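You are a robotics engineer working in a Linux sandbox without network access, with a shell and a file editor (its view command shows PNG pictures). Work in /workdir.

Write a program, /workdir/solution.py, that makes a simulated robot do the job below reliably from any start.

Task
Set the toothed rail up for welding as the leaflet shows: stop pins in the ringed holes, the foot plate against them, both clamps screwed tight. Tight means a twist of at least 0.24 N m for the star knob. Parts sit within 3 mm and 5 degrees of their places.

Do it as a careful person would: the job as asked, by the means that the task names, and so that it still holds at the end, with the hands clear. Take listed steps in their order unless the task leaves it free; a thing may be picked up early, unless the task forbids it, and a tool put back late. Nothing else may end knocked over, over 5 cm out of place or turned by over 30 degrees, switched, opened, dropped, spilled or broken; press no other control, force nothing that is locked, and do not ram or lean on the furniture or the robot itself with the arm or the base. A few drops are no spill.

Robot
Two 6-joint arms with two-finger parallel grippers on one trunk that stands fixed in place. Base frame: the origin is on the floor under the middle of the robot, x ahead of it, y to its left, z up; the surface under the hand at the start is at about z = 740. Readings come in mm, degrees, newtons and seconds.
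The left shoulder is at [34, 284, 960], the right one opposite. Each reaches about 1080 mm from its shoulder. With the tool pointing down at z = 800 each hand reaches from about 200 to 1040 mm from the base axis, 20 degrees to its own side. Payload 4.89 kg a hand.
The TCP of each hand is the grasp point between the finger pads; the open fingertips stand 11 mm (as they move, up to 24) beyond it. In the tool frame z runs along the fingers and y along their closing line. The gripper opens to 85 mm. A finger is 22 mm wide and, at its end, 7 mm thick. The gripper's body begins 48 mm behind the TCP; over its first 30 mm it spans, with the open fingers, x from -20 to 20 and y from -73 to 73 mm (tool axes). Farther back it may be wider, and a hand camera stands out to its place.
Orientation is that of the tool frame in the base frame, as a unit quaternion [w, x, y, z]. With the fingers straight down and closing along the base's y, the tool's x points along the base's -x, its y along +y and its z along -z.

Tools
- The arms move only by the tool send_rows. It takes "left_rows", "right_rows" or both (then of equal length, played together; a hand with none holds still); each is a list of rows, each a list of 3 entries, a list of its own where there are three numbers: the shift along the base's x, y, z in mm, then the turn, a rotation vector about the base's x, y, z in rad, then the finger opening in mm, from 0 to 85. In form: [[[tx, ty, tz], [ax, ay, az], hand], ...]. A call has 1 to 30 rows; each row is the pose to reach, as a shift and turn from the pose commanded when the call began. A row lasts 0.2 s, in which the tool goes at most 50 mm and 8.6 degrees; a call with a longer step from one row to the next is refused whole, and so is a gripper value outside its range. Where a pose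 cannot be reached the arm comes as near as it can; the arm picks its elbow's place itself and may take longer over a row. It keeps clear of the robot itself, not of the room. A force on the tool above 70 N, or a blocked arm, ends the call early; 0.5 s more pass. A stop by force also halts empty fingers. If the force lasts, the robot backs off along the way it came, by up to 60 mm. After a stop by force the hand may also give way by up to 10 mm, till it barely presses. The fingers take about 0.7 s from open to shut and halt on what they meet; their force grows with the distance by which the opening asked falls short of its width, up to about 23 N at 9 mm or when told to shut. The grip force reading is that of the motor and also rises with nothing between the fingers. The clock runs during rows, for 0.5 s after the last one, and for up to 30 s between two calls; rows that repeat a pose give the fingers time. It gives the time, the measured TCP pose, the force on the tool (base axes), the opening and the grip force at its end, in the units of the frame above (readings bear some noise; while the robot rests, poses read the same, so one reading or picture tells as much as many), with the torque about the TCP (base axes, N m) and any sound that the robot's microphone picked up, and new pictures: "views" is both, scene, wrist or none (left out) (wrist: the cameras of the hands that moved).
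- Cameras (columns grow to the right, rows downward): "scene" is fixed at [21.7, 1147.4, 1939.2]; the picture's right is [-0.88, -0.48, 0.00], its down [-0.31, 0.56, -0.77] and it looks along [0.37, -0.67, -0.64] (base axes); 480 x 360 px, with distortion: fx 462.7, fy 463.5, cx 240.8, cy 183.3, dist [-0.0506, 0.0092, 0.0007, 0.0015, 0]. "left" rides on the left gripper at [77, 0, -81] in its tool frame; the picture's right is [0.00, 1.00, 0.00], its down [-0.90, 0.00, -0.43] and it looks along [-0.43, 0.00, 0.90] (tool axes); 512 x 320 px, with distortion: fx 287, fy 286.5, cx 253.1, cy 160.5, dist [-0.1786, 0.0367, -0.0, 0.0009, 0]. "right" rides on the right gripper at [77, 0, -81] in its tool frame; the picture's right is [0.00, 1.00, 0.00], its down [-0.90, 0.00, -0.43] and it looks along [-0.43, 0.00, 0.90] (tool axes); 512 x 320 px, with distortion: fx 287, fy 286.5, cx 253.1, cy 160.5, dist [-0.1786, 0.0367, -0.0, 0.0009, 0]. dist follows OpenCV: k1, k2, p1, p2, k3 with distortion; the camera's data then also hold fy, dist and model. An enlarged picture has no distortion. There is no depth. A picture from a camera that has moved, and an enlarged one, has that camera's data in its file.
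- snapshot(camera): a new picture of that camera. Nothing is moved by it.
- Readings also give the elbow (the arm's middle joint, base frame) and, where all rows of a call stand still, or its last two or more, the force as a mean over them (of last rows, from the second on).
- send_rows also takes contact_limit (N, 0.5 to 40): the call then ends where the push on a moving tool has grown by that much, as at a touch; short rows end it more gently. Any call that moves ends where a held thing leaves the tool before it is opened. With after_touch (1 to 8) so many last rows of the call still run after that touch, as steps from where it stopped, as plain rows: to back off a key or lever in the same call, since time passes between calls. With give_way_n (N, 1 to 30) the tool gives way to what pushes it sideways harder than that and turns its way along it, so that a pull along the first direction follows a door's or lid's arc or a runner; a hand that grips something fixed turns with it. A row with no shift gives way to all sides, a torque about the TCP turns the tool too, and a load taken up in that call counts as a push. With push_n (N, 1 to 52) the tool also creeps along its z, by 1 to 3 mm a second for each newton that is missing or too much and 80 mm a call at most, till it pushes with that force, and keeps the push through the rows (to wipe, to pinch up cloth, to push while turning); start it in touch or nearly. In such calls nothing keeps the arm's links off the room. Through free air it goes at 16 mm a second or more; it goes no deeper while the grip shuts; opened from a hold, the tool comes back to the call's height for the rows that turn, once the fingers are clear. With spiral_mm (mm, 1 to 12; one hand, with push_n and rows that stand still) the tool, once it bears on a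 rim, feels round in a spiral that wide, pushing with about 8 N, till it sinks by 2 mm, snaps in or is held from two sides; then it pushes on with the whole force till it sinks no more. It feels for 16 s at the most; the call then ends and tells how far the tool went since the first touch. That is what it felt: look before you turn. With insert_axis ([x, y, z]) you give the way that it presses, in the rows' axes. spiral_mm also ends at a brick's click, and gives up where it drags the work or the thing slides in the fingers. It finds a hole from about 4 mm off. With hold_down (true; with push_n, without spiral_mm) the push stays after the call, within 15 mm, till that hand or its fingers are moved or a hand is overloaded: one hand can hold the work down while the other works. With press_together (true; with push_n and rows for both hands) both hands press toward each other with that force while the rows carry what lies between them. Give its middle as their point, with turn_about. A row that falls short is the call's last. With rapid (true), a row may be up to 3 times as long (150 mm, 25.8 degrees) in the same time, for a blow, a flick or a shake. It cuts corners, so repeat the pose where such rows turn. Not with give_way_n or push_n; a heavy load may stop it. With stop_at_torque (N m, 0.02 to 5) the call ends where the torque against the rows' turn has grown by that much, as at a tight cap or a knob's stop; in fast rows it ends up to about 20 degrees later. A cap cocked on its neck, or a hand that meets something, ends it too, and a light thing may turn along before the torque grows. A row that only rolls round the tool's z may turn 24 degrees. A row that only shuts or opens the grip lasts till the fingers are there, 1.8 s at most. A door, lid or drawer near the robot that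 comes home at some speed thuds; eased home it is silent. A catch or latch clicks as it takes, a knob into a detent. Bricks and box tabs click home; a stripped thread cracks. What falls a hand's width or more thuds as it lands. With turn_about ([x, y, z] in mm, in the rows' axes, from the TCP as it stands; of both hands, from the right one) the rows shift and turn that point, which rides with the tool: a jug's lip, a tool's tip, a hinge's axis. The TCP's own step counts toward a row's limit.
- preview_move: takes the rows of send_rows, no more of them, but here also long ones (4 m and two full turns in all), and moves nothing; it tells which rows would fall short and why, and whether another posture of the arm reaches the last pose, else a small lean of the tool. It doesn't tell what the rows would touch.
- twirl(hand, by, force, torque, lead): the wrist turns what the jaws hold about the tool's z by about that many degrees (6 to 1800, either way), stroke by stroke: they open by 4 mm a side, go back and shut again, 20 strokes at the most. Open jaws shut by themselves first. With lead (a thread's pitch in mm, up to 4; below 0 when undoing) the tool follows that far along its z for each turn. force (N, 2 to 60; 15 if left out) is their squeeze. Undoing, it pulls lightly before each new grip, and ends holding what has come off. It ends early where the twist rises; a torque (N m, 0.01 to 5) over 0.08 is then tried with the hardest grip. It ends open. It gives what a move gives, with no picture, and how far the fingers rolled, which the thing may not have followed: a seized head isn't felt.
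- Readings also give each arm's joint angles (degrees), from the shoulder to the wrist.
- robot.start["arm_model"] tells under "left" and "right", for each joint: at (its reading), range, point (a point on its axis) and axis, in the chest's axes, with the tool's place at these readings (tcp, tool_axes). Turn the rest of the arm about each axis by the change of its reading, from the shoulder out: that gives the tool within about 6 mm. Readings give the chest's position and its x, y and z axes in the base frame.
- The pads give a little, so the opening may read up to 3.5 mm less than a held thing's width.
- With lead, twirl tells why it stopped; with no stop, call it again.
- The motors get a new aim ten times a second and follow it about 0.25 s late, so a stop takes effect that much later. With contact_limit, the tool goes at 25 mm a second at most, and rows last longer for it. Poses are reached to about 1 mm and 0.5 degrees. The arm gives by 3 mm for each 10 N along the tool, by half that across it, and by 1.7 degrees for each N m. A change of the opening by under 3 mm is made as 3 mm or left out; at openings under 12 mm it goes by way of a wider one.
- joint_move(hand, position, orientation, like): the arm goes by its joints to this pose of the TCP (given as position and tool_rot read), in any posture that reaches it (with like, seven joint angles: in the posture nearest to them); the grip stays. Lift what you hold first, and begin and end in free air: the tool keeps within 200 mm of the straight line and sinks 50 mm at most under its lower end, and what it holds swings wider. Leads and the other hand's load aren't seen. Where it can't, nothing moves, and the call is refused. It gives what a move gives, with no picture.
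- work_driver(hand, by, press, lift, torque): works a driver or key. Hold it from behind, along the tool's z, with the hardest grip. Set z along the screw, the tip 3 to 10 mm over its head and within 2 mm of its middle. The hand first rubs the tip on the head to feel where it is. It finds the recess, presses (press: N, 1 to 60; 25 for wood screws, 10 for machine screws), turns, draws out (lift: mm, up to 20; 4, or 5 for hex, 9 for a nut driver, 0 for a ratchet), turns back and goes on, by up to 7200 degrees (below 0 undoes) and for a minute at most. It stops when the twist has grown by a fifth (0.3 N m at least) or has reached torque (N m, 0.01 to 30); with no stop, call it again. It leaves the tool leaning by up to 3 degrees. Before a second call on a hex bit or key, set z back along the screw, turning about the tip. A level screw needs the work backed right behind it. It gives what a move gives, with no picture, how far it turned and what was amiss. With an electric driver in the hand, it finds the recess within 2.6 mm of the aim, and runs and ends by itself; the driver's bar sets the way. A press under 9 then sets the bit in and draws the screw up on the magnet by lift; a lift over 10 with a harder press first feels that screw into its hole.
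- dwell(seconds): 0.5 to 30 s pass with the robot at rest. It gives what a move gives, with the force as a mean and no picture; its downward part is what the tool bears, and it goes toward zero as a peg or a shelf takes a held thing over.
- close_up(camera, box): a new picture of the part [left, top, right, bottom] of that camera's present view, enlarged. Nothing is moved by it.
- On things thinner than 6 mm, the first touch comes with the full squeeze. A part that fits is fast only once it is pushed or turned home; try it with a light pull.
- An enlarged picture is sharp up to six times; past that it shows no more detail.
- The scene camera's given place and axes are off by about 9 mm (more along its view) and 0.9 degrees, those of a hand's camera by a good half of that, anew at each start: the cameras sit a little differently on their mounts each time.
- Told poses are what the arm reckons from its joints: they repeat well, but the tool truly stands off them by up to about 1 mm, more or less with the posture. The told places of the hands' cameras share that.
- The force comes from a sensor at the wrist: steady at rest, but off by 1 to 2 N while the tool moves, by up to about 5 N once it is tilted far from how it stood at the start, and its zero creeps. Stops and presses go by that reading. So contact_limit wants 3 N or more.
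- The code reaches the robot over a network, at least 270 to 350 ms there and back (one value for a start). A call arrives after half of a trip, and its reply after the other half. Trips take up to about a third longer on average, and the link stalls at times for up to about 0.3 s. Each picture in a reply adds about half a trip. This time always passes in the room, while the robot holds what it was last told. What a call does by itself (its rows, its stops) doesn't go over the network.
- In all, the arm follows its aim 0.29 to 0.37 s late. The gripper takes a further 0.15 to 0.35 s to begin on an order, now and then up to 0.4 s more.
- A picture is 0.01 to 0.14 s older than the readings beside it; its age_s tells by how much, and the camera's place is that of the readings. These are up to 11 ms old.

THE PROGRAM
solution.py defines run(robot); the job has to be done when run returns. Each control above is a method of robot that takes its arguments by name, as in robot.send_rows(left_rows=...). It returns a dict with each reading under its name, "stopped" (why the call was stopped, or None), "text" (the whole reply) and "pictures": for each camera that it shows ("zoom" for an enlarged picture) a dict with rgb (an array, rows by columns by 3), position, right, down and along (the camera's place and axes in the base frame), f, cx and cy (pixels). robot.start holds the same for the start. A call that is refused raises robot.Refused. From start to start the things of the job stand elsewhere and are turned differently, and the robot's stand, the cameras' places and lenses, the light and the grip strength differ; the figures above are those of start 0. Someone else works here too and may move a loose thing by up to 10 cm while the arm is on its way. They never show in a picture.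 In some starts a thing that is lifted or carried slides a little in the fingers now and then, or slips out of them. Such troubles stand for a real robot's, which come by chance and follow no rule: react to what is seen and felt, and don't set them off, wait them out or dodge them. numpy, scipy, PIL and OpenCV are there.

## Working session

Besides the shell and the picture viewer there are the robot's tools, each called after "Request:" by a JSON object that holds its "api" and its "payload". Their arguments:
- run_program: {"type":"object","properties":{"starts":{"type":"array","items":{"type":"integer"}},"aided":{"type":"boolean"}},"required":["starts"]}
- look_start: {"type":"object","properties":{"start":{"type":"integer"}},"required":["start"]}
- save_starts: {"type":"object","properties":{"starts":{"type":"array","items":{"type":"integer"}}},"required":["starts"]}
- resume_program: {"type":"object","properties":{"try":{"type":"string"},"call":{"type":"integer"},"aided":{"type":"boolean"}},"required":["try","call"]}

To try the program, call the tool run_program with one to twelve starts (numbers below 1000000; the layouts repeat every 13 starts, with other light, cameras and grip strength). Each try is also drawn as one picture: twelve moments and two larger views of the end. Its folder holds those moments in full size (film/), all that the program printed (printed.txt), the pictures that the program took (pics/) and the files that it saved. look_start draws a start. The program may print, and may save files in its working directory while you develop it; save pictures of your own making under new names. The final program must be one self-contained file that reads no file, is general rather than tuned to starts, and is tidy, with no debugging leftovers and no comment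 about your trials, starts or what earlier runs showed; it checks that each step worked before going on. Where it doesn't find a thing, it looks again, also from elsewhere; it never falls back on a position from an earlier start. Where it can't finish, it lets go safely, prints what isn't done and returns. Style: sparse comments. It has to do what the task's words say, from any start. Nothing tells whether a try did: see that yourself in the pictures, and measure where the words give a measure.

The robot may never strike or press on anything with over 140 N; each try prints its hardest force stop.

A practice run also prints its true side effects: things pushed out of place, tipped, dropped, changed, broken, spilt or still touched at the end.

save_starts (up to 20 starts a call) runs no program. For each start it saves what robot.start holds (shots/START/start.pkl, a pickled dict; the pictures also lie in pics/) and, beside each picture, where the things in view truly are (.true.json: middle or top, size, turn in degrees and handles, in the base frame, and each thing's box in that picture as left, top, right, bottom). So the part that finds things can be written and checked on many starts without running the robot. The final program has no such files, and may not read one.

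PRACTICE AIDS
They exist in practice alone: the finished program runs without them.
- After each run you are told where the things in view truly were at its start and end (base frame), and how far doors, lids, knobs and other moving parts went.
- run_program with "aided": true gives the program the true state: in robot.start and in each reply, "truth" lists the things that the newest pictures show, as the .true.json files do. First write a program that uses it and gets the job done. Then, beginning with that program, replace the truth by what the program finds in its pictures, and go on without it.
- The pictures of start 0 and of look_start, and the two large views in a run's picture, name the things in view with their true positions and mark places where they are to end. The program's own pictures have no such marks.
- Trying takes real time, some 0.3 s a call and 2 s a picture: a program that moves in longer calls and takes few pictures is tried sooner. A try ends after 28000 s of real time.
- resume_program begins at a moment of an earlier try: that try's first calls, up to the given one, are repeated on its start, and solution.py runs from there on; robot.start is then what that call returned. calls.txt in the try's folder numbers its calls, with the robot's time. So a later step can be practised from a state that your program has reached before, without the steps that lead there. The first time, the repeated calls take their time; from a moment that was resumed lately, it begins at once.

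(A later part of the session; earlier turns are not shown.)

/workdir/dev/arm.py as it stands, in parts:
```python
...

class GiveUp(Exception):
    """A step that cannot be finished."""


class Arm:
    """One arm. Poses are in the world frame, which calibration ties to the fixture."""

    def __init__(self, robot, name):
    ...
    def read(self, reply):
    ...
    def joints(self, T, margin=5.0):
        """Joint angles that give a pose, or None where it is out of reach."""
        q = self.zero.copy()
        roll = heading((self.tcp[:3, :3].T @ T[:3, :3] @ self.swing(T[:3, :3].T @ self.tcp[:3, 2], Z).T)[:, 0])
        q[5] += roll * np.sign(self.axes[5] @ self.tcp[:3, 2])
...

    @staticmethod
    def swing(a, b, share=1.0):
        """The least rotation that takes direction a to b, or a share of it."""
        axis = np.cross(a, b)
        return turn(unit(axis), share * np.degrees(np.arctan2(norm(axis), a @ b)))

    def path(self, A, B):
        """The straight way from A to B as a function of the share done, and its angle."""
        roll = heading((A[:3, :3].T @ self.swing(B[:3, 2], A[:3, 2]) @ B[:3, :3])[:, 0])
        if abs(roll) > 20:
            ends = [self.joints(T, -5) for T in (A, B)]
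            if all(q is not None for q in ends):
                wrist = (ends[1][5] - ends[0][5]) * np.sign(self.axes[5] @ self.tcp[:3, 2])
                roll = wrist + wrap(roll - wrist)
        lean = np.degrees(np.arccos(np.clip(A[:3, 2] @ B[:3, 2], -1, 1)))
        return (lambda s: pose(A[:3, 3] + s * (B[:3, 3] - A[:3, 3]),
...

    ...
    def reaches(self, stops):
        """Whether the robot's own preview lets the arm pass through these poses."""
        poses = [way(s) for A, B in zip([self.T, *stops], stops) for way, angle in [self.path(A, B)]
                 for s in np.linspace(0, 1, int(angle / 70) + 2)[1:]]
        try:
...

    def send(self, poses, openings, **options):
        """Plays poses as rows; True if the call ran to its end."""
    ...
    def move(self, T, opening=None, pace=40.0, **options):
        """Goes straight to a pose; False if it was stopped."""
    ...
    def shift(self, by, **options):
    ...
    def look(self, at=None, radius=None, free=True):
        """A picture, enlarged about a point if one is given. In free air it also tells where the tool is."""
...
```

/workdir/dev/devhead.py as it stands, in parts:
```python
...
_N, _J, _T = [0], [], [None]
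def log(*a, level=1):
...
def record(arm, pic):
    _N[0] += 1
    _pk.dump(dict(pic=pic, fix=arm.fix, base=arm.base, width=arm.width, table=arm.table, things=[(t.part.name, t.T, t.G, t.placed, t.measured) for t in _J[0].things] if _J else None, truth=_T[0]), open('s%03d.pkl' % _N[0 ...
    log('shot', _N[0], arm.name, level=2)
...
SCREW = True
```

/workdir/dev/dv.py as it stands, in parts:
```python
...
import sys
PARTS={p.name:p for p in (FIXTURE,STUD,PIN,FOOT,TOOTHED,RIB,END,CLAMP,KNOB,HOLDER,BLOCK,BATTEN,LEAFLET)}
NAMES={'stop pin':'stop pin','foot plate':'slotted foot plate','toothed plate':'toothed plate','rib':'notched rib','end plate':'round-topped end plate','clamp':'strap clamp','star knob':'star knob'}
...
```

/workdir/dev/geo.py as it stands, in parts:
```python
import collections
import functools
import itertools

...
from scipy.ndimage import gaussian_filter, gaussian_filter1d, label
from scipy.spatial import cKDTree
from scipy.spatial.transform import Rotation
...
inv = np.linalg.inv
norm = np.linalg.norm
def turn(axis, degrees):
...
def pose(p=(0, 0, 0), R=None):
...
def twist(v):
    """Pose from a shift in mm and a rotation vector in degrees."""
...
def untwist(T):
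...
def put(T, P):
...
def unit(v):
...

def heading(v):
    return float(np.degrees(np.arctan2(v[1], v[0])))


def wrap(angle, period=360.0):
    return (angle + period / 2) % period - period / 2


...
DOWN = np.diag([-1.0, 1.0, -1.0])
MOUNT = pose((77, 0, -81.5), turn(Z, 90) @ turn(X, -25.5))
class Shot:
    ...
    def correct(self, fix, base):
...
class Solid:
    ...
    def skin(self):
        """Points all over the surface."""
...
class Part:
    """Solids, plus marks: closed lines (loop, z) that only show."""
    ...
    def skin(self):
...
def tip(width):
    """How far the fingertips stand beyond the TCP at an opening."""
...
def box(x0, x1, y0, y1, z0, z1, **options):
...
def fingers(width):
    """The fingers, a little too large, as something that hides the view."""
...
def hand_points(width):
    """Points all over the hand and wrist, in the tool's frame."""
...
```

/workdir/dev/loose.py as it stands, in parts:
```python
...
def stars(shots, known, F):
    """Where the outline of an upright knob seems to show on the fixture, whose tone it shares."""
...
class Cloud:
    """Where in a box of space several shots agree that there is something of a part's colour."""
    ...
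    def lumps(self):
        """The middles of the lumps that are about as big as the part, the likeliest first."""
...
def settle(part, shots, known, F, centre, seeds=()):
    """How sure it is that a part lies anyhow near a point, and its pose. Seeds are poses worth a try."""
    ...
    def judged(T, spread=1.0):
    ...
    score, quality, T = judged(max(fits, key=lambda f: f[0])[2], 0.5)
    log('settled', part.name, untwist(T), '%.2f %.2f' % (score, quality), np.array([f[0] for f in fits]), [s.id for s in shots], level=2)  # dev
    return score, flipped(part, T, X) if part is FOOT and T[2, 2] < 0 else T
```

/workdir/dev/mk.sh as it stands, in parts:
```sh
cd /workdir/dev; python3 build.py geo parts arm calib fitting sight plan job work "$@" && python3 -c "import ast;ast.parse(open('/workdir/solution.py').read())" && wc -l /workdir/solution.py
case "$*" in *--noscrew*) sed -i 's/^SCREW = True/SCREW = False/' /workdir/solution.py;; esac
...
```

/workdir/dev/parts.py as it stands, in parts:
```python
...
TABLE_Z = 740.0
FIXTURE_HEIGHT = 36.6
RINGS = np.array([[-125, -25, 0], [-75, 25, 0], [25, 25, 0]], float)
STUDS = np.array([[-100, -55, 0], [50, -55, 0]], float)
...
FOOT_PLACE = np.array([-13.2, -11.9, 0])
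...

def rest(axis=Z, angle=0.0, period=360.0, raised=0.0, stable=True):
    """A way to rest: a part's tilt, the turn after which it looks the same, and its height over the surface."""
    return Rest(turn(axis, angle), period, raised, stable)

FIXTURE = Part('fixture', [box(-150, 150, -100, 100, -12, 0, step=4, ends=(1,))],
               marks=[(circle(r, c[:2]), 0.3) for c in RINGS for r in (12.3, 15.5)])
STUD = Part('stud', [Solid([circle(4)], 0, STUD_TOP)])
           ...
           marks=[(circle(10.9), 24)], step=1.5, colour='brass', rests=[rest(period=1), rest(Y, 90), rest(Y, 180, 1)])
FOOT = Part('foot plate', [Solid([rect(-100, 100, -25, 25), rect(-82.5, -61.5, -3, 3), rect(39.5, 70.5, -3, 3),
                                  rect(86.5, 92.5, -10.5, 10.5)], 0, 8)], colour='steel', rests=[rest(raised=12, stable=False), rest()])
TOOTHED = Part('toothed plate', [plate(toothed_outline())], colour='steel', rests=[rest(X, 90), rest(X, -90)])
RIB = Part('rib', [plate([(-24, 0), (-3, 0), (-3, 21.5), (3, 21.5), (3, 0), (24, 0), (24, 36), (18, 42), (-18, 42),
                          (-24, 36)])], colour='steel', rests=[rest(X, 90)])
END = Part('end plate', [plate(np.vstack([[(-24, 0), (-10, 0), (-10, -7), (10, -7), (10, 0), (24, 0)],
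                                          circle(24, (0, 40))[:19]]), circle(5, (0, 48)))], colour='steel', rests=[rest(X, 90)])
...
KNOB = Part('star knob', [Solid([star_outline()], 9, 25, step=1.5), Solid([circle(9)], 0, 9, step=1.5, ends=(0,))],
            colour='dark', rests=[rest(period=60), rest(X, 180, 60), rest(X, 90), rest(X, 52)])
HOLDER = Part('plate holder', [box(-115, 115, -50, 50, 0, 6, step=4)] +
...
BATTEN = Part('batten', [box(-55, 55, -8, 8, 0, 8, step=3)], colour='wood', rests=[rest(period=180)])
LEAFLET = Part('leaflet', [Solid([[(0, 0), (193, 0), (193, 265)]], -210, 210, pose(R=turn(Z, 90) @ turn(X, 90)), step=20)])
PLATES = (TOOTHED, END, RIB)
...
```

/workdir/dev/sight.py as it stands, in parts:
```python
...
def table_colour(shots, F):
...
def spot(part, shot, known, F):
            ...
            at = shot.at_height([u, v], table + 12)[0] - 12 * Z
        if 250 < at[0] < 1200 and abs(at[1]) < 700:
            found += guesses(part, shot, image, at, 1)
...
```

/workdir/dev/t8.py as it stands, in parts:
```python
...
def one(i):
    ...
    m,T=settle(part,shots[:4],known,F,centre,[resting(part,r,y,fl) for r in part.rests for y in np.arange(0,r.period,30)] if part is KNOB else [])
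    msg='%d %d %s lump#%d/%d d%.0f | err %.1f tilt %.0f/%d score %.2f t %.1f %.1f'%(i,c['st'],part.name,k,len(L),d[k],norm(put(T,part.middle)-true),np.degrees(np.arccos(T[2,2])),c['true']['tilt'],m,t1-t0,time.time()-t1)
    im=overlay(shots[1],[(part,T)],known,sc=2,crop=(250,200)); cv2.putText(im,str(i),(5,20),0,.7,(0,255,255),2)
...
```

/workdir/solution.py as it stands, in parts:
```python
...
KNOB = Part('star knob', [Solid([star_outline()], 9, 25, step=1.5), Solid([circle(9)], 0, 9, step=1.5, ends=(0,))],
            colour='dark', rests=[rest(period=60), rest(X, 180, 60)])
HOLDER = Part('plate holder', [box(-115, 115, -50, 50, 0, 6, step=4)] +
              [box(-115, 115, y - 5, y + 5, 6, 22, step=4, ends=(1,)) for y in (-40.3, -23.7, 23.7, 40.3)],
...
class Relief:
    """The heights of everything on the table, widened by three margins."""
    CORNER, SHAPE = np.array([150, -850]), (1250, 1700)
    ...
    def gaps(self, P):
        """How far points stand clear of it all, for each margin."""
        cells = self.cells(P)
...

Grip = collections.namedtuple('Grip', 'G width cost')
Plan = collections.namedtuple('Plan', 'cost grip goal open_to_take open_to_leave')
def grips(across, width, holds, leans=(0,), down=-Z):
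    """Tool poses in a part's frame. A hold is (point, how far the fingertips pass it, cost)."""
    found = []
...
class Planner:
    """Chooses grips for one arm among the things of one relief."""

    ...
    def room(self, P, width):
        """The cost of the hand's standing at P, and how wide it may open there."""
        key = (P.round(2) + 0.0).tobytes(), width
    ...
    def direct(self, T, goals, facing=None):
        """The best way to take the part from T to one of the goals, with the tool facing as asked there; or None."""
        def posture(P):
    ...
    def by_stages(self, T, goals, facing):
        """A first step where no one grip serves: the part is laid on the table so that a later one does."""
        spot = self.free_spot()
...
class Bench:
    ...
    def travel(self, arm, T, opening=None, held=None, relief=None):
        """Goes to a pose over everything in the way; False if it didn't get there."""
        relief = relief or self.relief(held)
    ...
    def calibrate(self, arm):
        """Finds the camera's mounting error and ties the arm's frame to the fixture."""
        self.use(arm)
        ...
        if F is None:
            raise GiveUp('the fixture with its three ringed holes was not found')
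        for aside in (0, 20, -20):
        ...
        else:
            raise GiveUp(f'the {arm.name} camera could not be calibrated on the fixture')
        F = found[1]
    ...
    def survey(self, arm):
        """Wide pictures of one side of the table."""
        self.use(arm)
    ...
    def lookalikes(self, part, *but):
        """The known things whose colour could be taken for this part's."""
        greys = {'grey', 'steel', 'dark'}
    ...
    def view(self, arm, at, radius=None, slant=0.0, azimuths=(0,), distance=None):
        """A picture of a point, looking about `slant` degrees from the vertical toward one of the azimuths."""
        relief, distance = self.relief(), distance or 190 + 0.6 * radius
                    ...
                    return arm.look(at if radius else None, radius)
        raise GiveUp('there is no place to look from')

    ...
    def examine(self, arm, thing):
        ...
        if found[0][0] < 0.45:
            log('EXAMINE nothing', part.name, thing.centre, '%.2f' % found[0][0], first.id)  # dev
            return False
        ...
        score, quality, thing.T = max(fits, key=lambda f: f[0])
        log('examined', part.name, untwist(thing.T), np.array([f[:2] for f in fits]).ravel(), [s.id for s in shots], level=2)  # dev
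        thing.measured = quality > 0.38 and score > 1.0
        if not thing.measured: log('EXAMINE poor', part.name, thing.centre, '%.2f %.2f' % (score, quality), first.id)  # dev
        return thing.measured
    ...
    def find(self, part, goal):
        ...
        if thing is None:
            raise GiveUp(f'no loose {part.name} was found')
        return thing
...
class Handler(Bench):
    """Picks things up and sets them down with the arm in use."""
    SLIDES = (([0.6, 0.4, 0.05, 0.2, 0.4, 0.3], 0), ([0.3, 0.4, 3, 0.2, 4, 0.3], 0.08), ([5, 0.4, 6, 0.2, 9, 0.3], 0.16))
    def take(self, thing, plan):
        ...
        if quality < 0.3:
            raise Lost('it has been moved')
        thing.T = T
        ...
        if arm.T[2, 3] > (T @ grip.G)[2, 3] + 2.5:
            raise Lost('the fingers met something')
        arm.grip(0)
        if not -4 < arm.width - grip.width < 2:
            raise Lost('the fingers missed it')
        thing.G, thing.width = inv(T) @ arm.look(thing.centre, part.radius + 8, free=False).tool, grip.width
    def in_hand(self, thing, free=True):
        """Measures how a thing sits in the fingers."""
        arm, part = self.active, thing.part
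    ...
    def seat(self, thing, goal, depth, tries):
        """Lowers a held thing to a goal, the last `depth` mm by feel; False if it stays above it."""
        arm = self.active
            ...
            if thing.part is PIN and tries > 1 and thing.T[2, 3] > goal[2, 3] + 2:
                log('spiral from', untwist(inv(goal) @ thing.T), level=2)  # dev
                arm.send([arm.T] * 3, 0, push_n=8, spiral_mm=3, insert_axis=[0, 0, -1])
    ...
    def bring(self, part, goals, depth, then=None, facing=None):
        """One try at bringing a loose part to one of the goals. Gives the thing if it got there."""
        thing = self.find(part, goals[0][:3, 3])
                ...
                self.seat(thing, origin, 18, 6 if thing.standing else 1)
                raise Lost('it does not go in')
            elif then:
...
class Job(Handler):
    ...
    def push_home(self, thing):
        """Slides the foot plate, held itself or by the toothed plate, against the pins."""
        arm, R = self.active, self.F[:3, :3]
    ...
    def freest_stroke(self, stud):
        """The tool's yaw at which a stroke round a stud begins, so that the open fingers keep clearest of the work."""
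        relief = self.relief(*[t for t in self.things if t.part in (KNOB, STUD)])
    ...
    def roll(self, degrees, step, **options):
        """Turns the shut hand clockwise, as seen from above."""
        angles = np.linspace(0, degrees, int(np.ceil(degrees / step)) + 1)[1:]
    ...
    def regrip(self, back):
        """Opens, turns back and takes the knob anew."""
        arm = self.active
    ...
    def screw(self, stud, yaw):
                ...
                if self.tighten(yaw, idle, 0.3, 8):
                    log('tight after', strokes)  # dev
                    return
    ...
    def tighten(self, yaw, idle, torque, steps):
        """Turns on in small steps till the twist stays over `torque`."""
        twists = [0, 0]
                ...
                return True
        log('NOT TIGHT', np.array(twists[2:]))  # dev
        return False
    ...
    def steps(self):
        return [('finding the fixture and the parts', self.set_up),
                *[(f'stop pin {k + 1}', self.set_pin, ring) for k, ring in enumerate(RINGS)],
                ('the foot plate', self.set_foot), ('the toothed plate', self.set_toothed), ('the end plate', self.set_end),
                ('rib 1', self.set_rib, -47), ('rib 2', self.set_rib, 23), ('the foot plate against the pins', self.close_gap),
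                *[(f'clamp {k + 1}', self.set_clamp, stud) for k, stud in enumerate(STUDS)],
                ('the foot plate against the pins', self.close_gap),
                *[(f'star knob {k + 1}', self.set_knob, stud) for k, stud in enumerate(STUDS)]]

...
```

```bash
cd /workdir/dev; mkdir -p old17; cp plan.py job.py work.py parts.py loose.py sight.py arm.py geo.py old17/
python3 - <<'E'
import re
def sub(f,a,b,n=1):
    s=open(f).read(); assert a in s,(f,a); open(f,'w').write(s.replace(a,b,n))
sub('mk.sh','sight plan','sight loose plan')
sub('parts.py',"rests=[rest(period=60), rest(X, 180, 60), rest(X, 90), rest(X, 52)])","rests=[rest(period=60), rest(X, 180, 60)])\nKNOB_TIPPED = [rest(X, 90), rest(X, 52)]")
sub('parts.py',"LEAFLET = ","""STAND = Part('plate rest', [box(x - 8, x + 8, -35, 35, -12, -1, step=4) for x in (-32.5, 32.5)] + [box(-25, 25, -6, 6, -12, -1, step=4)])
LEAFLET = """)
sub('geo.py',"import collections\n","import collections\nimport contextlib\n")
sub('geo.py',"import cKDTree","import ConvexHull, cKDTree")
sub('geo.py',"def heading(v):",'''def swing(a, b, share=1.0):
    """The least rotation that takes direction a to b, or a share of it."""
    axis = np.cross(a, b)
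    return turn(unit(axis), share * np.degrees(np.arctan2(norm(axis), a @ b)))


def angle(a, b):
    return np.degrees(np.arccos(np.clip(a @ b, -1, 1)))


def heading(v):''')
sub('arm.py','''    @staticmethod
    def swing(a, b, share=1.0):
        """The least rotation that takes direction a to b, or a share of it."""
        axis = np.cross(a, b)
        return turn(unit(axis), share * np.degrees(np.arctan2(norm(axis), a @ b)))

''','')
sub('arm.py','self.swing(','swing(',9)
sub('arm.py',"lean = np.degrees(np.arccos(np.clip(A[:3, 2] @ B[:3, 2], -1, 1)))","lean = angle(A[:3, 2], B[:3, 2])")
sub('arm.py',"for way, angle in [self.path(A, B)]\n                 for s in np.linspace(0, 1, int(angle / 70) + 2)[1:]]","for way, degrees in [self.path(A, B)]\n                 for s in np.linspace(0, 1, int(degrees / 70) + 2)[1:]]")
sub('geo.py',"def wrap(angle, period=360.0):\n    return (angle +","def wrap(degrees, period=360.0):\n    return (degrees +")
sub('parts.py',"def rest(axis=Z, angle=0.0,","def rest(axis=Z, degrees=0.0,")
sub('parts.py',"turn(axis, angle), period","turn(axis, degrees), period")
sub('arm.py','''class GiveUp(Exception):
    """A step that cannot be finished."""
''','''class GiveUp(Exception):
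    """A step that cannot be finished."""


class Miss(Exception):
    """A try that went wrong; the step can be tried again."""
''')
sub('sight.py',"if 250 < at[0] < 1200 and abs(at[1]) < 700:","if 350 < at[0] < 1100 and abs(at[1]) < 650:")
s=open('loose.py').read()
s+='''

def grounded(part, T, floor):
    """A measured pose, set right down on a surface of that height if it nearly rests there."""
    outward, centre = ConvexHull(part.hull).equations[:, :3] @ T[:3, :3].T, put(T, part.middle)
    U = pose(centre, swing(outward[outward[:, 2].argmin()], -Z)) @ pose(-centre) @ T
    U[2, 3] += floor - put(U, part.hull)[:, 2].min()
    return U if norm(put(U, part.hull) - put(T, part.hull), axis=1).max() < 3 else T
'''
open('loose.py','w').write(s)
E
cat > plan.py <<'E'
from loose import *  # dev


class Relief:
    """The heights of everything on the table, widened by three margins."""
    CORNER, SHAPE = np.array([150, -850]), (1250, 1700)

    def __init__(self, things, table):
        heights = np.full(self.SHAPE, table, np.float32)
        for part, T in things:
            P = put(T, part.skin)
            np.maximum.at(heights, self.cells(P), P[:, 2].astype(np.float32))
        self.table = table
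        self.maps = [cv2.dilate(heights, cv2.getStructuringElement(cv2.MORPH_ELLIPSE, (2 * r + 1,) * 2)) for r in (2, 5, 10)]

    def cells(self, P):
        return tuple(np.clip(np.round(P[:, :2] - self.CORNER).astype(int), 0, np.array(self.SHAPE) - 1).T)

    def gaps(self, P):
        """How far points stand clear of it all, for each margin."""
        cells = self.cells(P)
        return np.array([(P[:, 2] - heights[cells]).min() for heights in self.maps])

    def free_spot(self, side, radius):
        """A bare piece of table where the arm of that side works easily."""
        bare = cv2.distanceTransform((self.maps[0] < self.table + 1).astype(np.uint8), cv2.DIST_L2, 3)
        spots = np.array([[x, y * side, self.table] for x in range(580, 800, 15) for y in range(100, 500, 15)])
        merit = np.minimum(bare[self.cells(spots)], radius + 110)
        return spots[np.argmax(merit - 0.05 * norm(spots[:, :2] - (660, 280 * side), axis=1))]


Grip = collections.namedtuple('Grip', 'G width cost')
Way = collections.namedtuple('Way', 'cost grip T opening')
Plan = collections.namedtuple('Plan', 'cost arm grip goal open_to_take open_to_leave')


def grips(across, width, holds, leans=(0,), down=-Z):
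    """Tool poses in a part's frame. A hold is (point, how far the fingertips pass it, cost)."""
    found = []
    for (point, depth, cost), lean, side in itertools.product(holds, leans, (1, -1)):
        z, y = turn(across, lean) @ down, side * across
        found.append(Grip(pose(point + z * (depth - tip(width)), np.stack([np.cross(y, z), y, z], 1)), width, cost))
    return found


def both_ways(*angles):
    return sorted({sign * a for a in angles for sign in (1, -1)})


def edge_grips(across, width, places):
    """Grips on two edges of a plate that has fallen over. A place is (x, z, cost)."""
    holds = [((x, 0, z), depth, 2 + cost + (8 - depth) / 8) for x, z, cost in places for depth in (8, 4, 1.7)]
    return grips(across, width, holds, both_ways(0, 25, 45, 135, 155) + [180], Y)


ALL_ROUND = both_ways(0, 10, 20, 32, 45, 58, 70, 80, 90, 105, 120, 135, 150, 165) + [180]
GRIPS = {
    PIN: [g for a in range(0, 180, 15) for g in grips(
        turn(Z, a) @ Y, 24, [((0, 0, 13), 9, 0), ((0, 0, 16), 6.5, 0.3), ((0, 0, 13), 5, 0.5), ((0, 0, 8), 6, 0.6),
                             ((0, 0, 12), 2.5, 4)], ALL_ROUND)] +
         grips(Z, 38, [((0, 0, 5), 7, 2)], ALL_ROUND, X),
    FOOT: grips(Y, 50, [((x - 1, 0, 4), 2.5, abs(x) / 10) for x in (0, -12, 12, -25, 25)]),
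    TOOTHED: grips(Y, 5, [((x, 0, 30), 13, abs(x + 5) / 10) for x in (-5, -15, 5, -25, -35)]) +
             grips(Y, 5, [((x, 0, 30), 10, 1 + abs(x + 5) / 10) for x in (-5, 5, -15, -25)], both_ways(20, 40)) +
             grips(Y, 5, [((-5, 0, 12), 13, 2)], (180,)) +
             edge_grips(Z, 54, [(5.3, 27, 0), (-29.3, 27, 1)]),
    END: grips(X, 48, [((0, 0, 35), depth, (15 - depth) / 10) for depth in (15, 9, 5)]) +
         grips(X, 48, [((0, 0, 28), 8, 2)], both_ways(25, 155) + [180]) +
         grips(Y, 5, [((x, 0, 44), 12, 3) for x in (-16, 0, 16)], both_ways(0, 30, 60, 90)) +
         edge_grips(X, 48, [(0, 28, 0), (0, 14, 1)]) + edge_grips(Z, 71, [(0, 28.5, 0)]),
    RIB: grips(X, 48, [((0, 0, 28), 8, 0), ((0, 0, 28), 3, 1)]) +
         grips(X, 48, [((0, 0, 18), 8, 2)], both_ways(25, 155) + [180]) +
         grips(Y, 5, [((x, 0, 36), 9, 3) for x in (-16, 0, 16)], both_ways(0, 30, 60, 90)) +
         edge_grips(X, 48, [(0, 21, 0), (0, 11, 1)]) + edge_grips(Z, 42, [(0, 21, 0), (-10, 21, 1), (10, 21, 1)]),
    CLAMP: grips(Y, 22, [((x, 0, 14), depth, abs(x + 3) / 10 + (7 - depth) / 5) for x in (-3, -10, -17, 4, 14)
                         for depth in (7, 4.5, 3)], both_ways(0, 9.5, 20, 30)) +
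           grips(Y, 22, [((x, 0, 14), 4.5, 2) for x in (-3, -17, 14)], both_ways(60, 90, 120, 150) + [180]) +
           grips(X, 58, [((1, 0, 14), 4.5, 3)], ALL_ROUND) +
           grips(Z, 12, [((x, 0, 14), 7, 3) for x in (0, 15)], ALL_ROUND, Y),
    KNOB: [g for a in range(0, 180, 30) for width, cost in [(39.6, 1) if a % 60 else (35, 0)]
           for g in grips(turn(Z, a) @ Y, width, [((0, 0, 17), 7, cost), ((0, 0, 17), 3, cost + 1), ((0, 0, 17), -1, cost + 3)], ALL_ROUND)],
}


class Planner:
    """Chooses grips for one arm among the things of one relief."""

    def __init__(self, arm, part, relief):
        self.arm, self.part, self.relief, self.judged = arm, part, relief, {}
        self.options = GRIPS[part]
        self.G, self.costs = np.array([g.G for g in self.options]), np.array([g.cost for g in self.options])

    def room(self, P, width):
        """The cost of the hand's standing at P, and how wide it may open there."""
        key = (P.round(2) + 0.0).tobytes(), width
        if key not in self.judged:
            def cost(opening):
                tight = self.relief.gaps(put(P, hand_points(opening))) < 0.7
                return np.inf if tight[0] else tight @ np.array([0, 1.0, 0.4])

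            free = cost(width) < np.inf and all(self.arm.joints(pose(h * Z) @ P) is not None for h in (0, 50))
            self.judged[key] = min((cost(width + play) + extra, width + play)
                                   for play, extra in ((12, 0), (8, 0.5), (5, 1.5))) if free else (np.inf, 0)
        return self.judged[key]

    def postures(self, poses, facing=None):
        """The tool's pose for each pose of the part and each grip, and what that posture costs."""
        P = np.reshape(poses, (-1, 1, 4, 4)) @ self.G
        tilt = angle(P[..., :3, 2], -Z)
        costs = np.where(tilt < 66, (tilt / 30) ** 2, np.inf) + 0.15 * (1 - P[..., 1, 1])
        if facing is not None:
            costs[(P[..., :3, :3] * facing).sum((-1, -2)) < 2.99] = np.inf
        return P, costs

    def direct(self, T, goals, facing=None):
        """The best way to take the part from T to one of the goals, with the tool facing as asked there; or None."""
        (takes, at_first), (leaves, at_last) = self.postures(T), self.postures(goals, facing)
        costs, best, least = at_first + at_last + self.costs, None, np.inf
        for i, k in zip(*np.unravel_index(np.argsort(costs, axis=None), costs.shape)):
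            if costs[i, k] >= least - 0.05:
                break
            grip = self.options[k]
            first, take = self.room(takes[0, k], grip.width)
            if costs[i, k] + first < least:
                second, leave = self.room(leaves[i, k], grip.width)
                if costs[i, k] + first + second < least:
                    least = costs[i, k] + first + second
                    best = Plan(least, self.arm, grip, goals[i], take, leave)
        return best

    def by_stages(self, T, goals, facing):
        """A first step where no one grip serves: the part is laid on the table so that a later one does."""
        spot = self.relief.free_spot(self.arm.side, self.part.radius)
        stages = [resting(self.part, rest, yaw, spot) for rest in self.part.rests if rest.stable
                  for yaw in np.arange(0, rest.period, 30)]
        for _ in range(2):
            onward = [(plan.cost, S) for S in stages for plan in [self.direct(S, goals, facing)] if plan]
            plans = [(cost + plan.cost, plan) for cost, S in onward for plan in [self.direct(T, [S])] if plan]
            if plans or not onward:
                break
            goals, facing = [S for _, S in onward], None
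        return min(plans, key=lambda p: p[0])[1] if plans else None

    def ways(self, poses, facing=None):
        """Every grip that suits the part in one of these poses."""
        P, costs = self.postures(poses, facing)
        found = [Way(costs[i, k] + self.costs[k] + extra, self.options[k], poses[i], opening)
                 for i, k in np.argwhere(costs < np.inf) for extra, opening in [self.room(P[i, k], self.options[k].width)]]
        return sorted((way for way in found if way.cost < np.inf), key=lambda way: way.cost)

    def hand_over(self, taker, T, goals, facing):
        """Two plans: this arm holds the part out over the table, and the other takes it from there to a goal."""
        pairs = [(a.cost + b.cost + (spread / 100) ** 2, a, b) for a, b in
                 itertools.product(self.ways([T])[:400], taker.ways(goals[:6], facing)[:60])
                 for spread in [angle(a.grip.G[:3, 2], b.grip.G[:3, 2])] if 60 < spread < 140]
        for cost, a, b in sorted(pairs, key=lambda p: p[0])[:1500]:
            giving = cKDTree(put(a.grip.G, hand_points(a.grip.width + 8)))
            if any(giving.query(put(b.grip.G @ pose(-back * Z), hand_points(b.grip.width + 12)), distance_upper_bound=4)[0].min() < 4
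                   for back in (0, 12, 24, 40)):
                continue
            for H in self.meetings(a.grip.G, b.grip.G):
                if max(self.room(H @ a.grip.G, a.grip.width)[0], taker.room(H @ b.grip.G, b.grip.width)[0]) == 0:
                    return [Plan(cost, self.arm, a.grip, H, a.opening, a.grip.width + 8),
                            Plan(cost, taker.arm, b.grip, b.T, b.grip.width + 12, b.opening)]
        return None

    def meetings(self, A, B):
        """Poses of the part, low over the table, in which two hands with these grips slant toward each other."""
        down, over, toward = unit(A[:3, 2] + B[:3, 2]), unit(A[:3, 2] - B[:3, 2]), -self.arm.side * Y
        level = np.stack([-Z, toward, np.cross(-Z, toward)], 1) @ np.stack([down, over, np.cross(down, over)])
        P = np.vstack([self.part.hull, put(A, hand_points(60)), put(B, hand_points(60))]) - self.part.middle
        spot = self.relief.free_spot(self.arm.side, self.part.radius)
        for height, yaw in itertools.product((45, 85), (0, 25, -25, 50, -50)):
            R = turn(Z, yaw) @ level
            yield pose(spot + (height - (P @ R[2]).min()) * Z - R @ self.part.middle, R)
E
cat > job.py <<'E'
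from plan import *  # dev


class Thing:
    """A part at pose T. While it is held, G is the tool's pose in its frame; once placed, it has a goal."""

    def __init__(self, part, T, measured):
        self.part, self.T, self.measured = part, T, measured
        self.G = self.width = self.goal = None
        self.in_holder = False

    @property
    def centre(self):
        return put(self.T, self.part.middle)


class Bench:
    """What is known of the table, and how to move over it and look at it."""
    CALIBRATION_VIEWS = ((0, 22, 270), (-60, -10, 230), (-120, -8, 270), (0, -12, 210), (120, -8, 240), (60, 0, 280))
    SURVEY_VIEWS = ((190, 150, 5), (130, 330, 0), (-50, 330, -12))

    def __init__(self, robot):
        self.left, self.right = Arm(robot, 'left'), Arm(robot, 'right')
        self.F, self.things, self.active, self.lost = None, [], None, {}
        _J.append(self)  # dev

    @property
    def table(self):
        return self.F[2, 3] - FIXTURE_HEIGHT

    def other(self, arm):
        return self.left if arm is self.right else self.right

    def add(self, part, T, measured=True):
        self.things.append(Thing(part, T, measured))
        return self.things[-1]

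    def lose(self, thing):
        self.things.remove(thing)
        self.lost[thing.part] = thing

    def loose(self, part):
        return [t for t in self.things if t.part is part and t.goal is None]

    def missing(self, part):
        return COUNTS[part] - sum(t.part is part for t in self.things)

    def items(self, *but):
        return [(t.part, t.T) for t in self.things if t not in but]

    def neighbours(self, thing):
        return [(t.part, t.T) for t in self.things if t is not thing and norm(t.centre - thing.centre) < 150 + t.part.radius]

    def relief(self, *but):
        return Relief(self.items(*but), self.table)

    def floor(self, at):
        on_fixture = np.all(np.abs(put(inv(self.F), at)[:2]) < (150, 100))
        return np.r_[at[:2], self.F[2, 3] if on_fixture else self.table]

    def park(self, arm):
        self.travel(arm, pose([480, 450 * arm.side, 1060], DOWN))

    def use(self, arm):
        if self.active is not arm:
            self.park(self.other(arm))
        self.active = arm
        return arm

    def travel(self, arm, T, opening=None, held=None, relief=None):
        """Goes to a pose over everything in the way; False if it didn't get there."""
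        if not self.things:
            return arm.move(T, opening)
        relief = relief or self.relief(held)
        hand = np.vstack([hand_points(round(w))[::3] for w in {arm.width, opening or arm.width}])
        bodies = [(hand, 20)] + ([(put(inv(held.G), held.part.skin[::5]), max(20, 0.4 * held.part.radius))] if held else [])
        way, degrees = arm.path(arm.T, T)
        length = norm(T[:3, 3] - arm.T[:3, 3]) + 3 * degrees
        shares = np.linspace(0, 1, int(length / 12) + 2)
        need = np.array([max(max(0, gap - relief.gaps(P)[2], self.table + 42 - P[:, 2].min())
                             for points, gap in bodies for P in [put(way(s), points)]) for s in shares])
        lift = (need - 0.6 * length * np.abs(shares[:, None] - shares)).max(1)
        start = arm.T
        poses = [pose(np.interp(s, shares, lift) * Z) @ way(s) for s in arm.shares(start, T, 32)]
        return ((lift[0] < 2 or arm.move(pose(lift[0] * Z) @ start)) and arm.play(poses, opening)
                and (lift[-1] < 0.1 or arm.move(T, pace=5, contact_limit=8)))

    def view(self, at, radius, slant=0.0, azimuths=(0,), distance=None):
        """A picture of a point, looking about `slant` degrees from the vertical toward one of the azimuths."""
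        arm, relief, distance = self.active, self.relief(), distance or 190 + 0.6 * radius
        wanted = np.array([turn(Z, a) @ turn(Y, -slant) @ -Z for a in azimuths])
        options = []
        for yaw, pitch, above, more in itertools.product(range(-150, 151, 30), range(-12, 40, 6), (12, 0), (0, 50)):
            T = arm.aim(at, distance + more, yaw, pitch, above)
            sight = unit(at - put(T, MOUNT[:3, 3]))
            hidden = relief.gaps(at - np.arange(30, 120, 3)[:, None] * sight)[0] < 5
            options.append((angle(wanted, sight).min() + abs(yaw) / 30 + abs(pitch) / 10 + more / 8 + 15 * hidden, T))
        usable = (T for _, T in sorted(options, key=lambda o: o[0])
                  if relief.gaps(put(T, hand_points(85)))[2] > 25 and arm.joints(T) is not None and arm.reaches([T]))
        for T in itertools.islice(usable, 3):
            if self.travel(arm, T, 85, relief=relief):
                return arm.look(at, radius)
        raise Miss('there is no place to look from')

    def views(self, at, radius, distance=None):
        """Pictures of a point from above and from three sides."""
        return [self.view(at, radius, slant, [azimuth], distance) for slant, azimuth in ((40, 75), (0, 0), (40, 0), (40, -75))]

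    def calibrate(self, arm):
        """Finds the camera's mounting error and ties the arm's frame to the fixture."""
        self.use(arm)
        F = self.F
        for x, y in ((690, 0), (600, 0), (780, 0), (690, 150), (690, -150)):
            if F is None:
                arm.move(arm.aim(np.array([x, y, TABLE_Z + FIXTURE_HEIGHT]), 400, 0, -10))
                F = fixture_from_rings(ring_centres(arm.look(), TABLE_Z + FIXTURE_HEIGHT))
        if F is None:
            raise GiveUp('the fixture with its three ringed holes was not found')
        for aside in (0, 20, -20):
            shots = []
            for yaw, pitch, distance in self.CALIBRATION_VIEWS:
                arm.move(arm.aim(put(F, [-45, 0, 0]), distance, yaw + aside, pitch))
                shots.append(arm.look())
            found = calibrate(shots, F)
            if found:
                break
        else:
            raise GiveUp(f'the {arm.name} camera could not be calibrated on the fixture')
        F = found[1]
        arm.move(pose(put(F, [0, -50, tip(12) + 8]), DOWN), 12)
        if not arm.shift(-16 * Z, pace=2, contact_limit=4):
            F[2, 3] = arm.look(free=False).tool[2, 3] - tip(arm.width)
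            found = calibrate(shots, F, True) or found
        arm.shift(100 * Z, opening=85)
        arm.fix, F = found
        if self.F is None:
            self.F = pose(F[:3, 3], turn(Z, heading(F[:, 0])))
        arm.base = self.F @ inv(F)
        arm.T = arm.base @ arm.T
        for shot in shots:
            shot.correct(arm.fix, arm.base)
        arm.table = table_colour(shots, self.F)

    def survey(self, arm):
        """Wide pictures of one side of the table."""
        self.use(arm)
        shots = []
        for x, y, pitch in self.SURVEY_VIEWS:
            self.travel(arm, arm.aim(np.array([self.F[0, 3] + x, self.F[1, 3] + y * arm.side, self.table]), 400, 0, pitch), 85)
            shots.append(arm.look())
        return shots


class Finder(Bench):
    """Finds the parts and measures how they lie."""

    def lookalikes(self, part, *but):
        """The known things whose colour could be taken for this part's."""
        return [(p, T) for p, T in self.items(*but) if p is LEAFLET or p.family == part.family]

    def note(self, part, shots):
        """Adds the missing parts of a kind where wide pictures seem to show them."""
        known = self.lookalikes(part)
        found = [f for shot in shots for f in spot(part, shot, known, self.F)]
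        return [self.add(part, T, False) for T in distinct(part, found, 0.3 if part is BATTEN else 0.52)[:self.missing(part)]]

    def set_up(self):
        self.calibrate(self.left)
        shots = self.survey(self.left)
        self.calibrate(self.right)
        shots += self.survey(self.right)
        self.add(FIXTURE, self.F)
        for stud in STUDS:
            self.add(STUD, self.F @ pose(stud))
        leaflet = find_leaflet(shots, self.F)
        if leaflet is not None:
            self.add(LEAFLET, leaflet)
        for part in (HOLDER, BLOCK, BATTEN, PIN, CLAMP, FOOT, KNOB):
            self.note(part, shots)
        for foot in self.loose(FOOT):
            self.add(STAND, pose([*foot.centre[:2], self.table + 12], foot.T[:3, :3]))
        for t in self.things[3:]: log('seen', t.part.name, t.centre, level=2)  # dev
        return True

    def arm_for(self, part, at):
        across = at[1] - np.clip(self.F[1, 3], -40, 40)
        return self.left if across > (-150 if part.colour == 'steel' else 150) else self.right

    def examine(self, thing):
        """Measures a thing that rests on the table from two sides; False if it isn't where it was thought to be."""
        part, radius = thing.part, thing.part.radius + 40
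        masks = self.lookalikes(part, thing, *[t for t in self.things if t.part in (part, STAND) and (t.part is STAND or not t.measured)])
        first = self.view(thing.centre, radius)
        found = guesses(part, first, colour_map(first, part.colour, masks), self.floor(thing.centre), 6)
        if found[0][0] < 0.45:
            log('EXAMINE nothing', part.name, thing.centre, '%.2f' % found[0][0], first.id)  # dev
            return False
        thing.T = found[0][1]
        lengthwise = heading(thing.T[:, 2 if part is PIN else 0])
        round_thing = part is KNOB or part is PIN and abs(thing.T[2, 2]) > 0.7
        shots = [first, self.view(thing.centre, radius, 42, (0, 60, -60) if round_thing else (lengthwise + 90, lengthwise - 90))]
        images = [colour_map(s, part.colour, masks) for s in shots]
        fits = []
        for _, T in found:
            T, quality = fit(part, T, shots, [2.5, 2.5, 0.5, 0.5, 0.5, 5], self.neighbours(thing))
            fits.append((quality + np.mean([overlap(part, T, s, im)[0] for s, im in zip(shots, images)]), quality, T))
        score, quality, thing.T = max(fits, key=lambda f: f[0])
        log('examined', part.name, untwist(thing.T), np.array([f[:2] for f in fits]).ravel(), [s.id for s in shots], level=2)  # dev
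        thing.measured = quality > 0.38 and score > 1.0
        if not thing.measured: log('EXAMINE poor', part.name, thing.centre, '%.2f %.2f' % (score, quality), first.id)  # dev
        return thing.measured

    def read_holder(self):
        """Finds the holder and the plates that stand in its grooves."""
        self.use(self.left)
        for _ in range(2):
            for holder in self.loose(HOLDER) or self.note(HOLDER, self.survey(self.left)):
                across = heading(holder.T[:, 1])
                shots = [self.view(holder.centre, 130, slant, (across, across + 180), 300) for slant in (0, 42)]
                holder.T, quality = fit(HOLDER, holder.T, shots, [5, 5, 0.5, 0.3, 0.3, 3])
                log('holder', untwist(holder.T), 'q %.2f' % quality, [s.id for s in shots], level=2)  # dev
                if quality > 0.35:
                    return self.read_grooves(holder, shots)
                self.things.remove(holder)

    def read_grooves(self, holder, shots):
        self.things = [t for t in self.things if not t.in_holder]
        image = colour_map(shots[1], 'steel', [(FIXTURE, self.F)])
        for part in PLATES:
            count = self.missing(part)
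            found, span = [], 115 - part.hull[:, 0].max()
            plates = [t for t in self.things if t.in_holder]
            for x, y, yaw in itertools.product(np.arange(-span, span + 1, 16), (-32, 32), (0, 180)[:1 + (part is TOOTHED)]):
                T = holder.T @ pose((x, y, 6 - part.hull[:, 2].min()), turn(Z, yaw))
                if count and overlap(part, T, shots[1], image)[0] > 0.05:
                    T, quality = fit(part, T, shots, [5, 0.5, 0.7, 1, 0.5, 0.4], [(t.part, t.T) for t in [holder, *plates]], T)
                    if all(np.any(np.abs(put(inv(t.T), T[:3, 3])[:2]) > (t.part.hull[:, 0].max() + 10, 20)) for t in plates):
                        found.append((quality, T))
            log('holder', part.name, np.sort([f[0] for f in found])[::-1][:8], level=2)  # dev
            for T in distinct(part, found, 0.4)[:count]:
                self.add(part, T).in_holder = True
                log('  ', untwist(inv(holder.T) @ T), level=2)  # dev

    def weigh(self, part, shots, centre, seeds):
        """How sure it is that a part not yet known lies near a point, and its pose."""
        seeds = [T for T in seeds if norm(put(T, part.middle) - centre) < 30]
        if part is KNOB:
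            seeds += [resting(part, rest, yaw, self.floor(centre)) for rest in part.rests + KNOB_TIPPED
                      for yaw in np.arange(0, rest.period, 30)]
        score, T = settle(part, shots, self.items(), self.F, centre, seeds)
        taken = any(norm(t.centre - put(T, part.middle)) < 13 for t in self.things if t.part is part)
        return 0 if taken else score, grounded(part, T, self.floor(put(T, part.middle))[2])

    def candidates(self, part, at, seeds):
        """What looks like a part round a place, first seen in wide pictures and then from near by."""
        self.use(self.arm_for(part, at))
        shots = self.views(self.floor(at) + 10 * Z, 150, 280)
        centres = [put(T, part.middle) for T in seeds[:1] if norm(put(T, part.middle)[:2] - at[:2]) < 40]
        centres += Cloud(part, shots, self.items(), self.F, at, 220, 4).lumps()[:3]
        if part is KNOB and norm((at - self.F[:3, 3])[:2]) < 250:
            centres += stars(shots, self.items(), self.F)
        log('  search', part.name, at.round(), [s.id for s in shots], np.round(centres).tolist())  # dev
        for centre in centres:
            score, T = self.weigh(part, shots, centre, seeds)
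            if score > 0.4:
                centre = put(T, part.middle)
                with contextlib.suppress(Miss):
                    self.use(self.arm_for(part, centre))
                    yield self.weigh(part, self.views(centre, part.radius + 25), centre, [T, *seeds])

    def search(self, part, near, seeds):
        """Looks for a part that may lie anyhow, first about a point and then all over the table."""
        places = [self.F[:3, 3] + (x, y, 0) for x in (-100, 120) for y in (-380, -130, 130, 380)]
        best = 0.45, None
        for at in [near, *sorted(places, key=lambda p: norm(p - near))]:
            with contextlib.suppress(Miss):
                for found in self.candidates(part, at, seeds):
                    log('  found', '%.2f' % found[0], put(found[1], part.middle).round(1), 'tilt %.0f' % angle(found[1][:3, 2], Z))  # dev
                    if found[0] > (0.55 if part is KNOB else 0.65):
                        return self.add(part, found[1])
                    best = max(best, found, key=lambda f: f[0])
        if best[1] is None:
            raise GiveUp(f'no loose {part.name} was found')
        return self.add(part, best[1])

    def find(self, part, goal):
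        """A loose part of this kind with its pose measured; one that was lost comes first."""
        lost = self.lost.pop(part, None)
        if part in PLATES and (lost.in_holder if lost else not self.loose(part)):
            self.read_holder()
        if lost and self.missing(part):
            return self.search(part, lost.centre, [goal, lost.T])
        if not self.loose(part):
            return self.search(part, (self.loose(HOLDER)[0].centre if part in PLATES and self.loose(HOLDER) else goal[:3, 3]), [goal])
        thing = min(self.loose(part), key=lambda t: norm(t.centre - goal[:3, 3]))
        self.use(self.arm_for(part, thing.centre))
        with contextlib.suppress(Miss):
            if thing.measured or self.examine(thing):
                return thing
        self.things.remove(thing)
        return self.search(part, thing.centre, [goal])
E
cat > work.py <<'E'
from job import *  # dev


def sits(part, T, goal):
    """Whether a pose is the goal, near enough. A knob may be screwed down from there."""
    off = inv(goal) @ T
    return (norm(off[:2, 3]) < 4 and -(10 if part is KNOB else 2.8) < off[2, 3] < 2.8 and angle(off[:3, 2], Z) < 5
            and (part in (PIN, KNOB) or abs(heading(off[:, 0])) < 4))


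def levelled(T, height):
    return pose([*T[:2, 3], height], turn(Z, heading(T[:, 0])))


class Handler(Finder):
    """Picks things up and sets them down with the arm in use."""
    SLIDES = (([0.6, 0.4, 0.05, 0.2, 0.4, 0.3], 0), ([0.3, 0.4, 3, 0.2, 4, 0.3], 0.08), ([5, 0.4, 6, 0.2, 9, 0.3], 0.16))

    def take(self, thing, plan, giver=None):
        """Takes a thing from above, or along the fingers out of the other hand."""
        arm, part, grip = self.active, thing.part, plan.grip
        P, others = thing.T @ grip.G, self.neighbours(thing)
        back, sigma = Z, [1, 1, 0.1, 0.1, 0.1, 1]
        if giver:
            back, sigma, others = -P[:3, 2], [1, 1, 1, 0.3, 0.3, 0.3], [(fingers(round(giver.width)), giver.T)]
            there = self.travel(arm, pose(120 * back) @ P, plan.open_to_take) and arm.move(pose(45 * back) @ P, pace=15)
        else:
            there = self.travel(arm, pose(35 * back) @ P, plan.open_to_take)
        if not there:
            raise Miss('the way to it was blocked')
        shot = arm.look(thing.centre, part.radius + 12)
        T, quality = fit(part, thing.T, [shot], sigma, others)
        log('take', part.name, 'off', untwist(T @ inv(thing.T) @ pose(thing.centre)) - np.r_[thing.centre, 0, 0, 0], 'q %.2f' % quality, shot.id, level=1 if giver else 2)  # dev
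        if quality < (0.2 if part is KNOB else 0.3):
            raise Miss('it has been moved')
        thing.T, P = T, T @ grip.G
        arm.move(pose(20 * back) @ P, pace=5, contact_limit=5)
        arm.move(P, pace=4, contact_limit=5)
        if back @ (arm.T - P)[:3, 3] > 2.5:
            raise Miss('the fingers met something')
        arm.grip(0)
        if not max(grip.width - 4, 2.5) < arm.width < grip.width + 2:
            raise Miss('the fingers missed it')
        slide = untwist(inv(P) @ arm.look(thing.centre, part.radius + 8, free=False).tool)
        thing.G, thing.width, thing.in_holder = grip.G @ twist(slide * (1, 0, 1, 0, 1, 0)), grip.width, False

    def holds(self, thing):
        return thing.G is not None and self.active.width > max(thing.width - 4, 2.5)

    def in_hand(self, thing, free=True):
        """Measures how a thing sits in the fingers."""
        arm, part = self.active, thing.part
        thing.T = arm.T @ inv(thing.G)
        if not self.holds(thing):
            raise Miss('it slipped out of the fingers')
        shot = arm.look(thing.centre, min(part.radius + 8, 60), free)
        pads, before = shot.tool @ pose((tip(thing.width) - 8) * Z), shot.tool @ inv(thing.G)

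        def fitted(T, sigma, crosswise=False):
            return fit(part, T, [shot], sigma, self.neighbours(thing), pads, crosswise)

        fits = [(T, quality - doubt) for sigma, doubt in self.SLIDES for T, quality in [fitted(before, sigma)]]
        T = max(fits, key=lambda f: f[1])[0]
        sure = fitted(T, [0.6, 0, 0.4, 0, 0.5, 0], True)[1]
        if sure < 0.4:
            far, quality = max((fitted(pads @ pose(out * Z, turn(Y, pitch)) @ inv(pads) @ before, [1.5, 0, 3, 0, 4, 0], True)
                                for out in (0, 11, 22) for pitch in (-26, -13, 0, 13, 26)), key=lambda f: f[1])
            log('unsure', part.name, '%.2f %.2f' % (sure, quality), untwist(inv(pads) @ far @ inv(before) @ pads), shot.id, level=2)  # dev
            if quality > max(sure + 0.2, 0.45):
                T = far
        change = untwist(inv(pads) @ T @ inv(before) @ pads)  # dev
        log('in hand', part.name, change, np.array([f[1] for f in fits] + [sure]), arm.width, shot.id, level=1 if np.abs(change).max() > 5 or fits[0][1] < 0.25 and part is not KNOB else 2)  # dev
        thing.T, thing.G = T, inv(T) @ shot.tool

    def carry(self, thing, T):
        """Brings a held thing to a pose in free air, making up for slides; False if it doesn't get there."""
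        for _ in range(4):
            self.travel(self.active, T @ thing.G, held=thing)
            self.in_hand(thing)
            if np.abs(untwist(inv(T) @ thing.T)).max() < 3:
                return True
        return False

    def seat(self, thing, goal, depth, tries):
        """Lowers a held thing to a goal, the last `depth` mm by feel; False if it stays above it."""
        arm = self.active
        if not self.carry(thing, pose((depth + 8) * Z) @ goal):
            return False
        spots = np.random.default_rng(0).normal(0, (0.8, 0.8, 0), (400, 3))
        odds, aim, height = np.ones(len(spots)), np.zeros(3), depth + 1
        for attempt in range(tries):
            arm.move(pose(aim + (height + 2) * Z) @ goal @ thing.G, pace=5, contact_limit=8)
            arm.move(pose(aim - 2 * Z) @ goal @ thing.G, pace=2, contact_limit=4)
            self.in_hand(thing, False)
            if thing.part is PIN and tries > 1 and thing.T[2, 3] > goal[2, 3] + 2:
                log('spiral from', untwist(inv(goal) @ thing.T), level=2)  # dev
                arm.send([arm.T] * 3, 0, push_n=8, spiral_mm=3, insert_axis=[0, 0, -1])
                self.in_hand(thing, False)
            miss = thing.T[:3, 3] - goal[:3, 3]
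            log('seat', thing.part.name, attempt, untwist(inv(goal) @ thing.T), level=2 if attempt < 3 else 1)  # dev
            if miss[2] < (1 if thing.part is KNOB else 2.2):
                return True
            # The opening is less likely to lie where the thing has just been stopped; the next aim is the likeliest spot.
            odds *= 1 - 0.8 * np.exp(-norm((spots - miss)[:, :2], axis=1) ** 2 / 0.5)
            aim = spots[np.argmax(np.exp(-norm(spots[:, None] - spots, axis=2) ** 2 / 0.5) @ odds)]
            height = miss[2]
            if attempt + 1 < tries:
                arm.shift(2 * Z)
        return False

    def let_go(self, thing, opening):
        self.active.grip(opening)
        thing.G = None
        self.active.shift(40 * Z, pace=12)

    def hand_over(self, thing, first, second):
        def withdraw(arm, opening):
            arm.grip(opening)
            arm.move(arm.T @ pose(-100 * Z), pace=15)
            self.park(arm)
            self.active = self.other(arm)

        if not self.carry(thing, first.goal):
            raise Miss('it could not be held out to the other hand')
        self.active = second.arm
        try:
            self.take(thing, second, first.arm)
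        except Miss:
            withdraw(second.arm, second.open_to_take)
            raise
        withdraw(first.arm, first.open_to_leave)
        self.in_hand(thing)

    def put_back(self, thing, place, opening):
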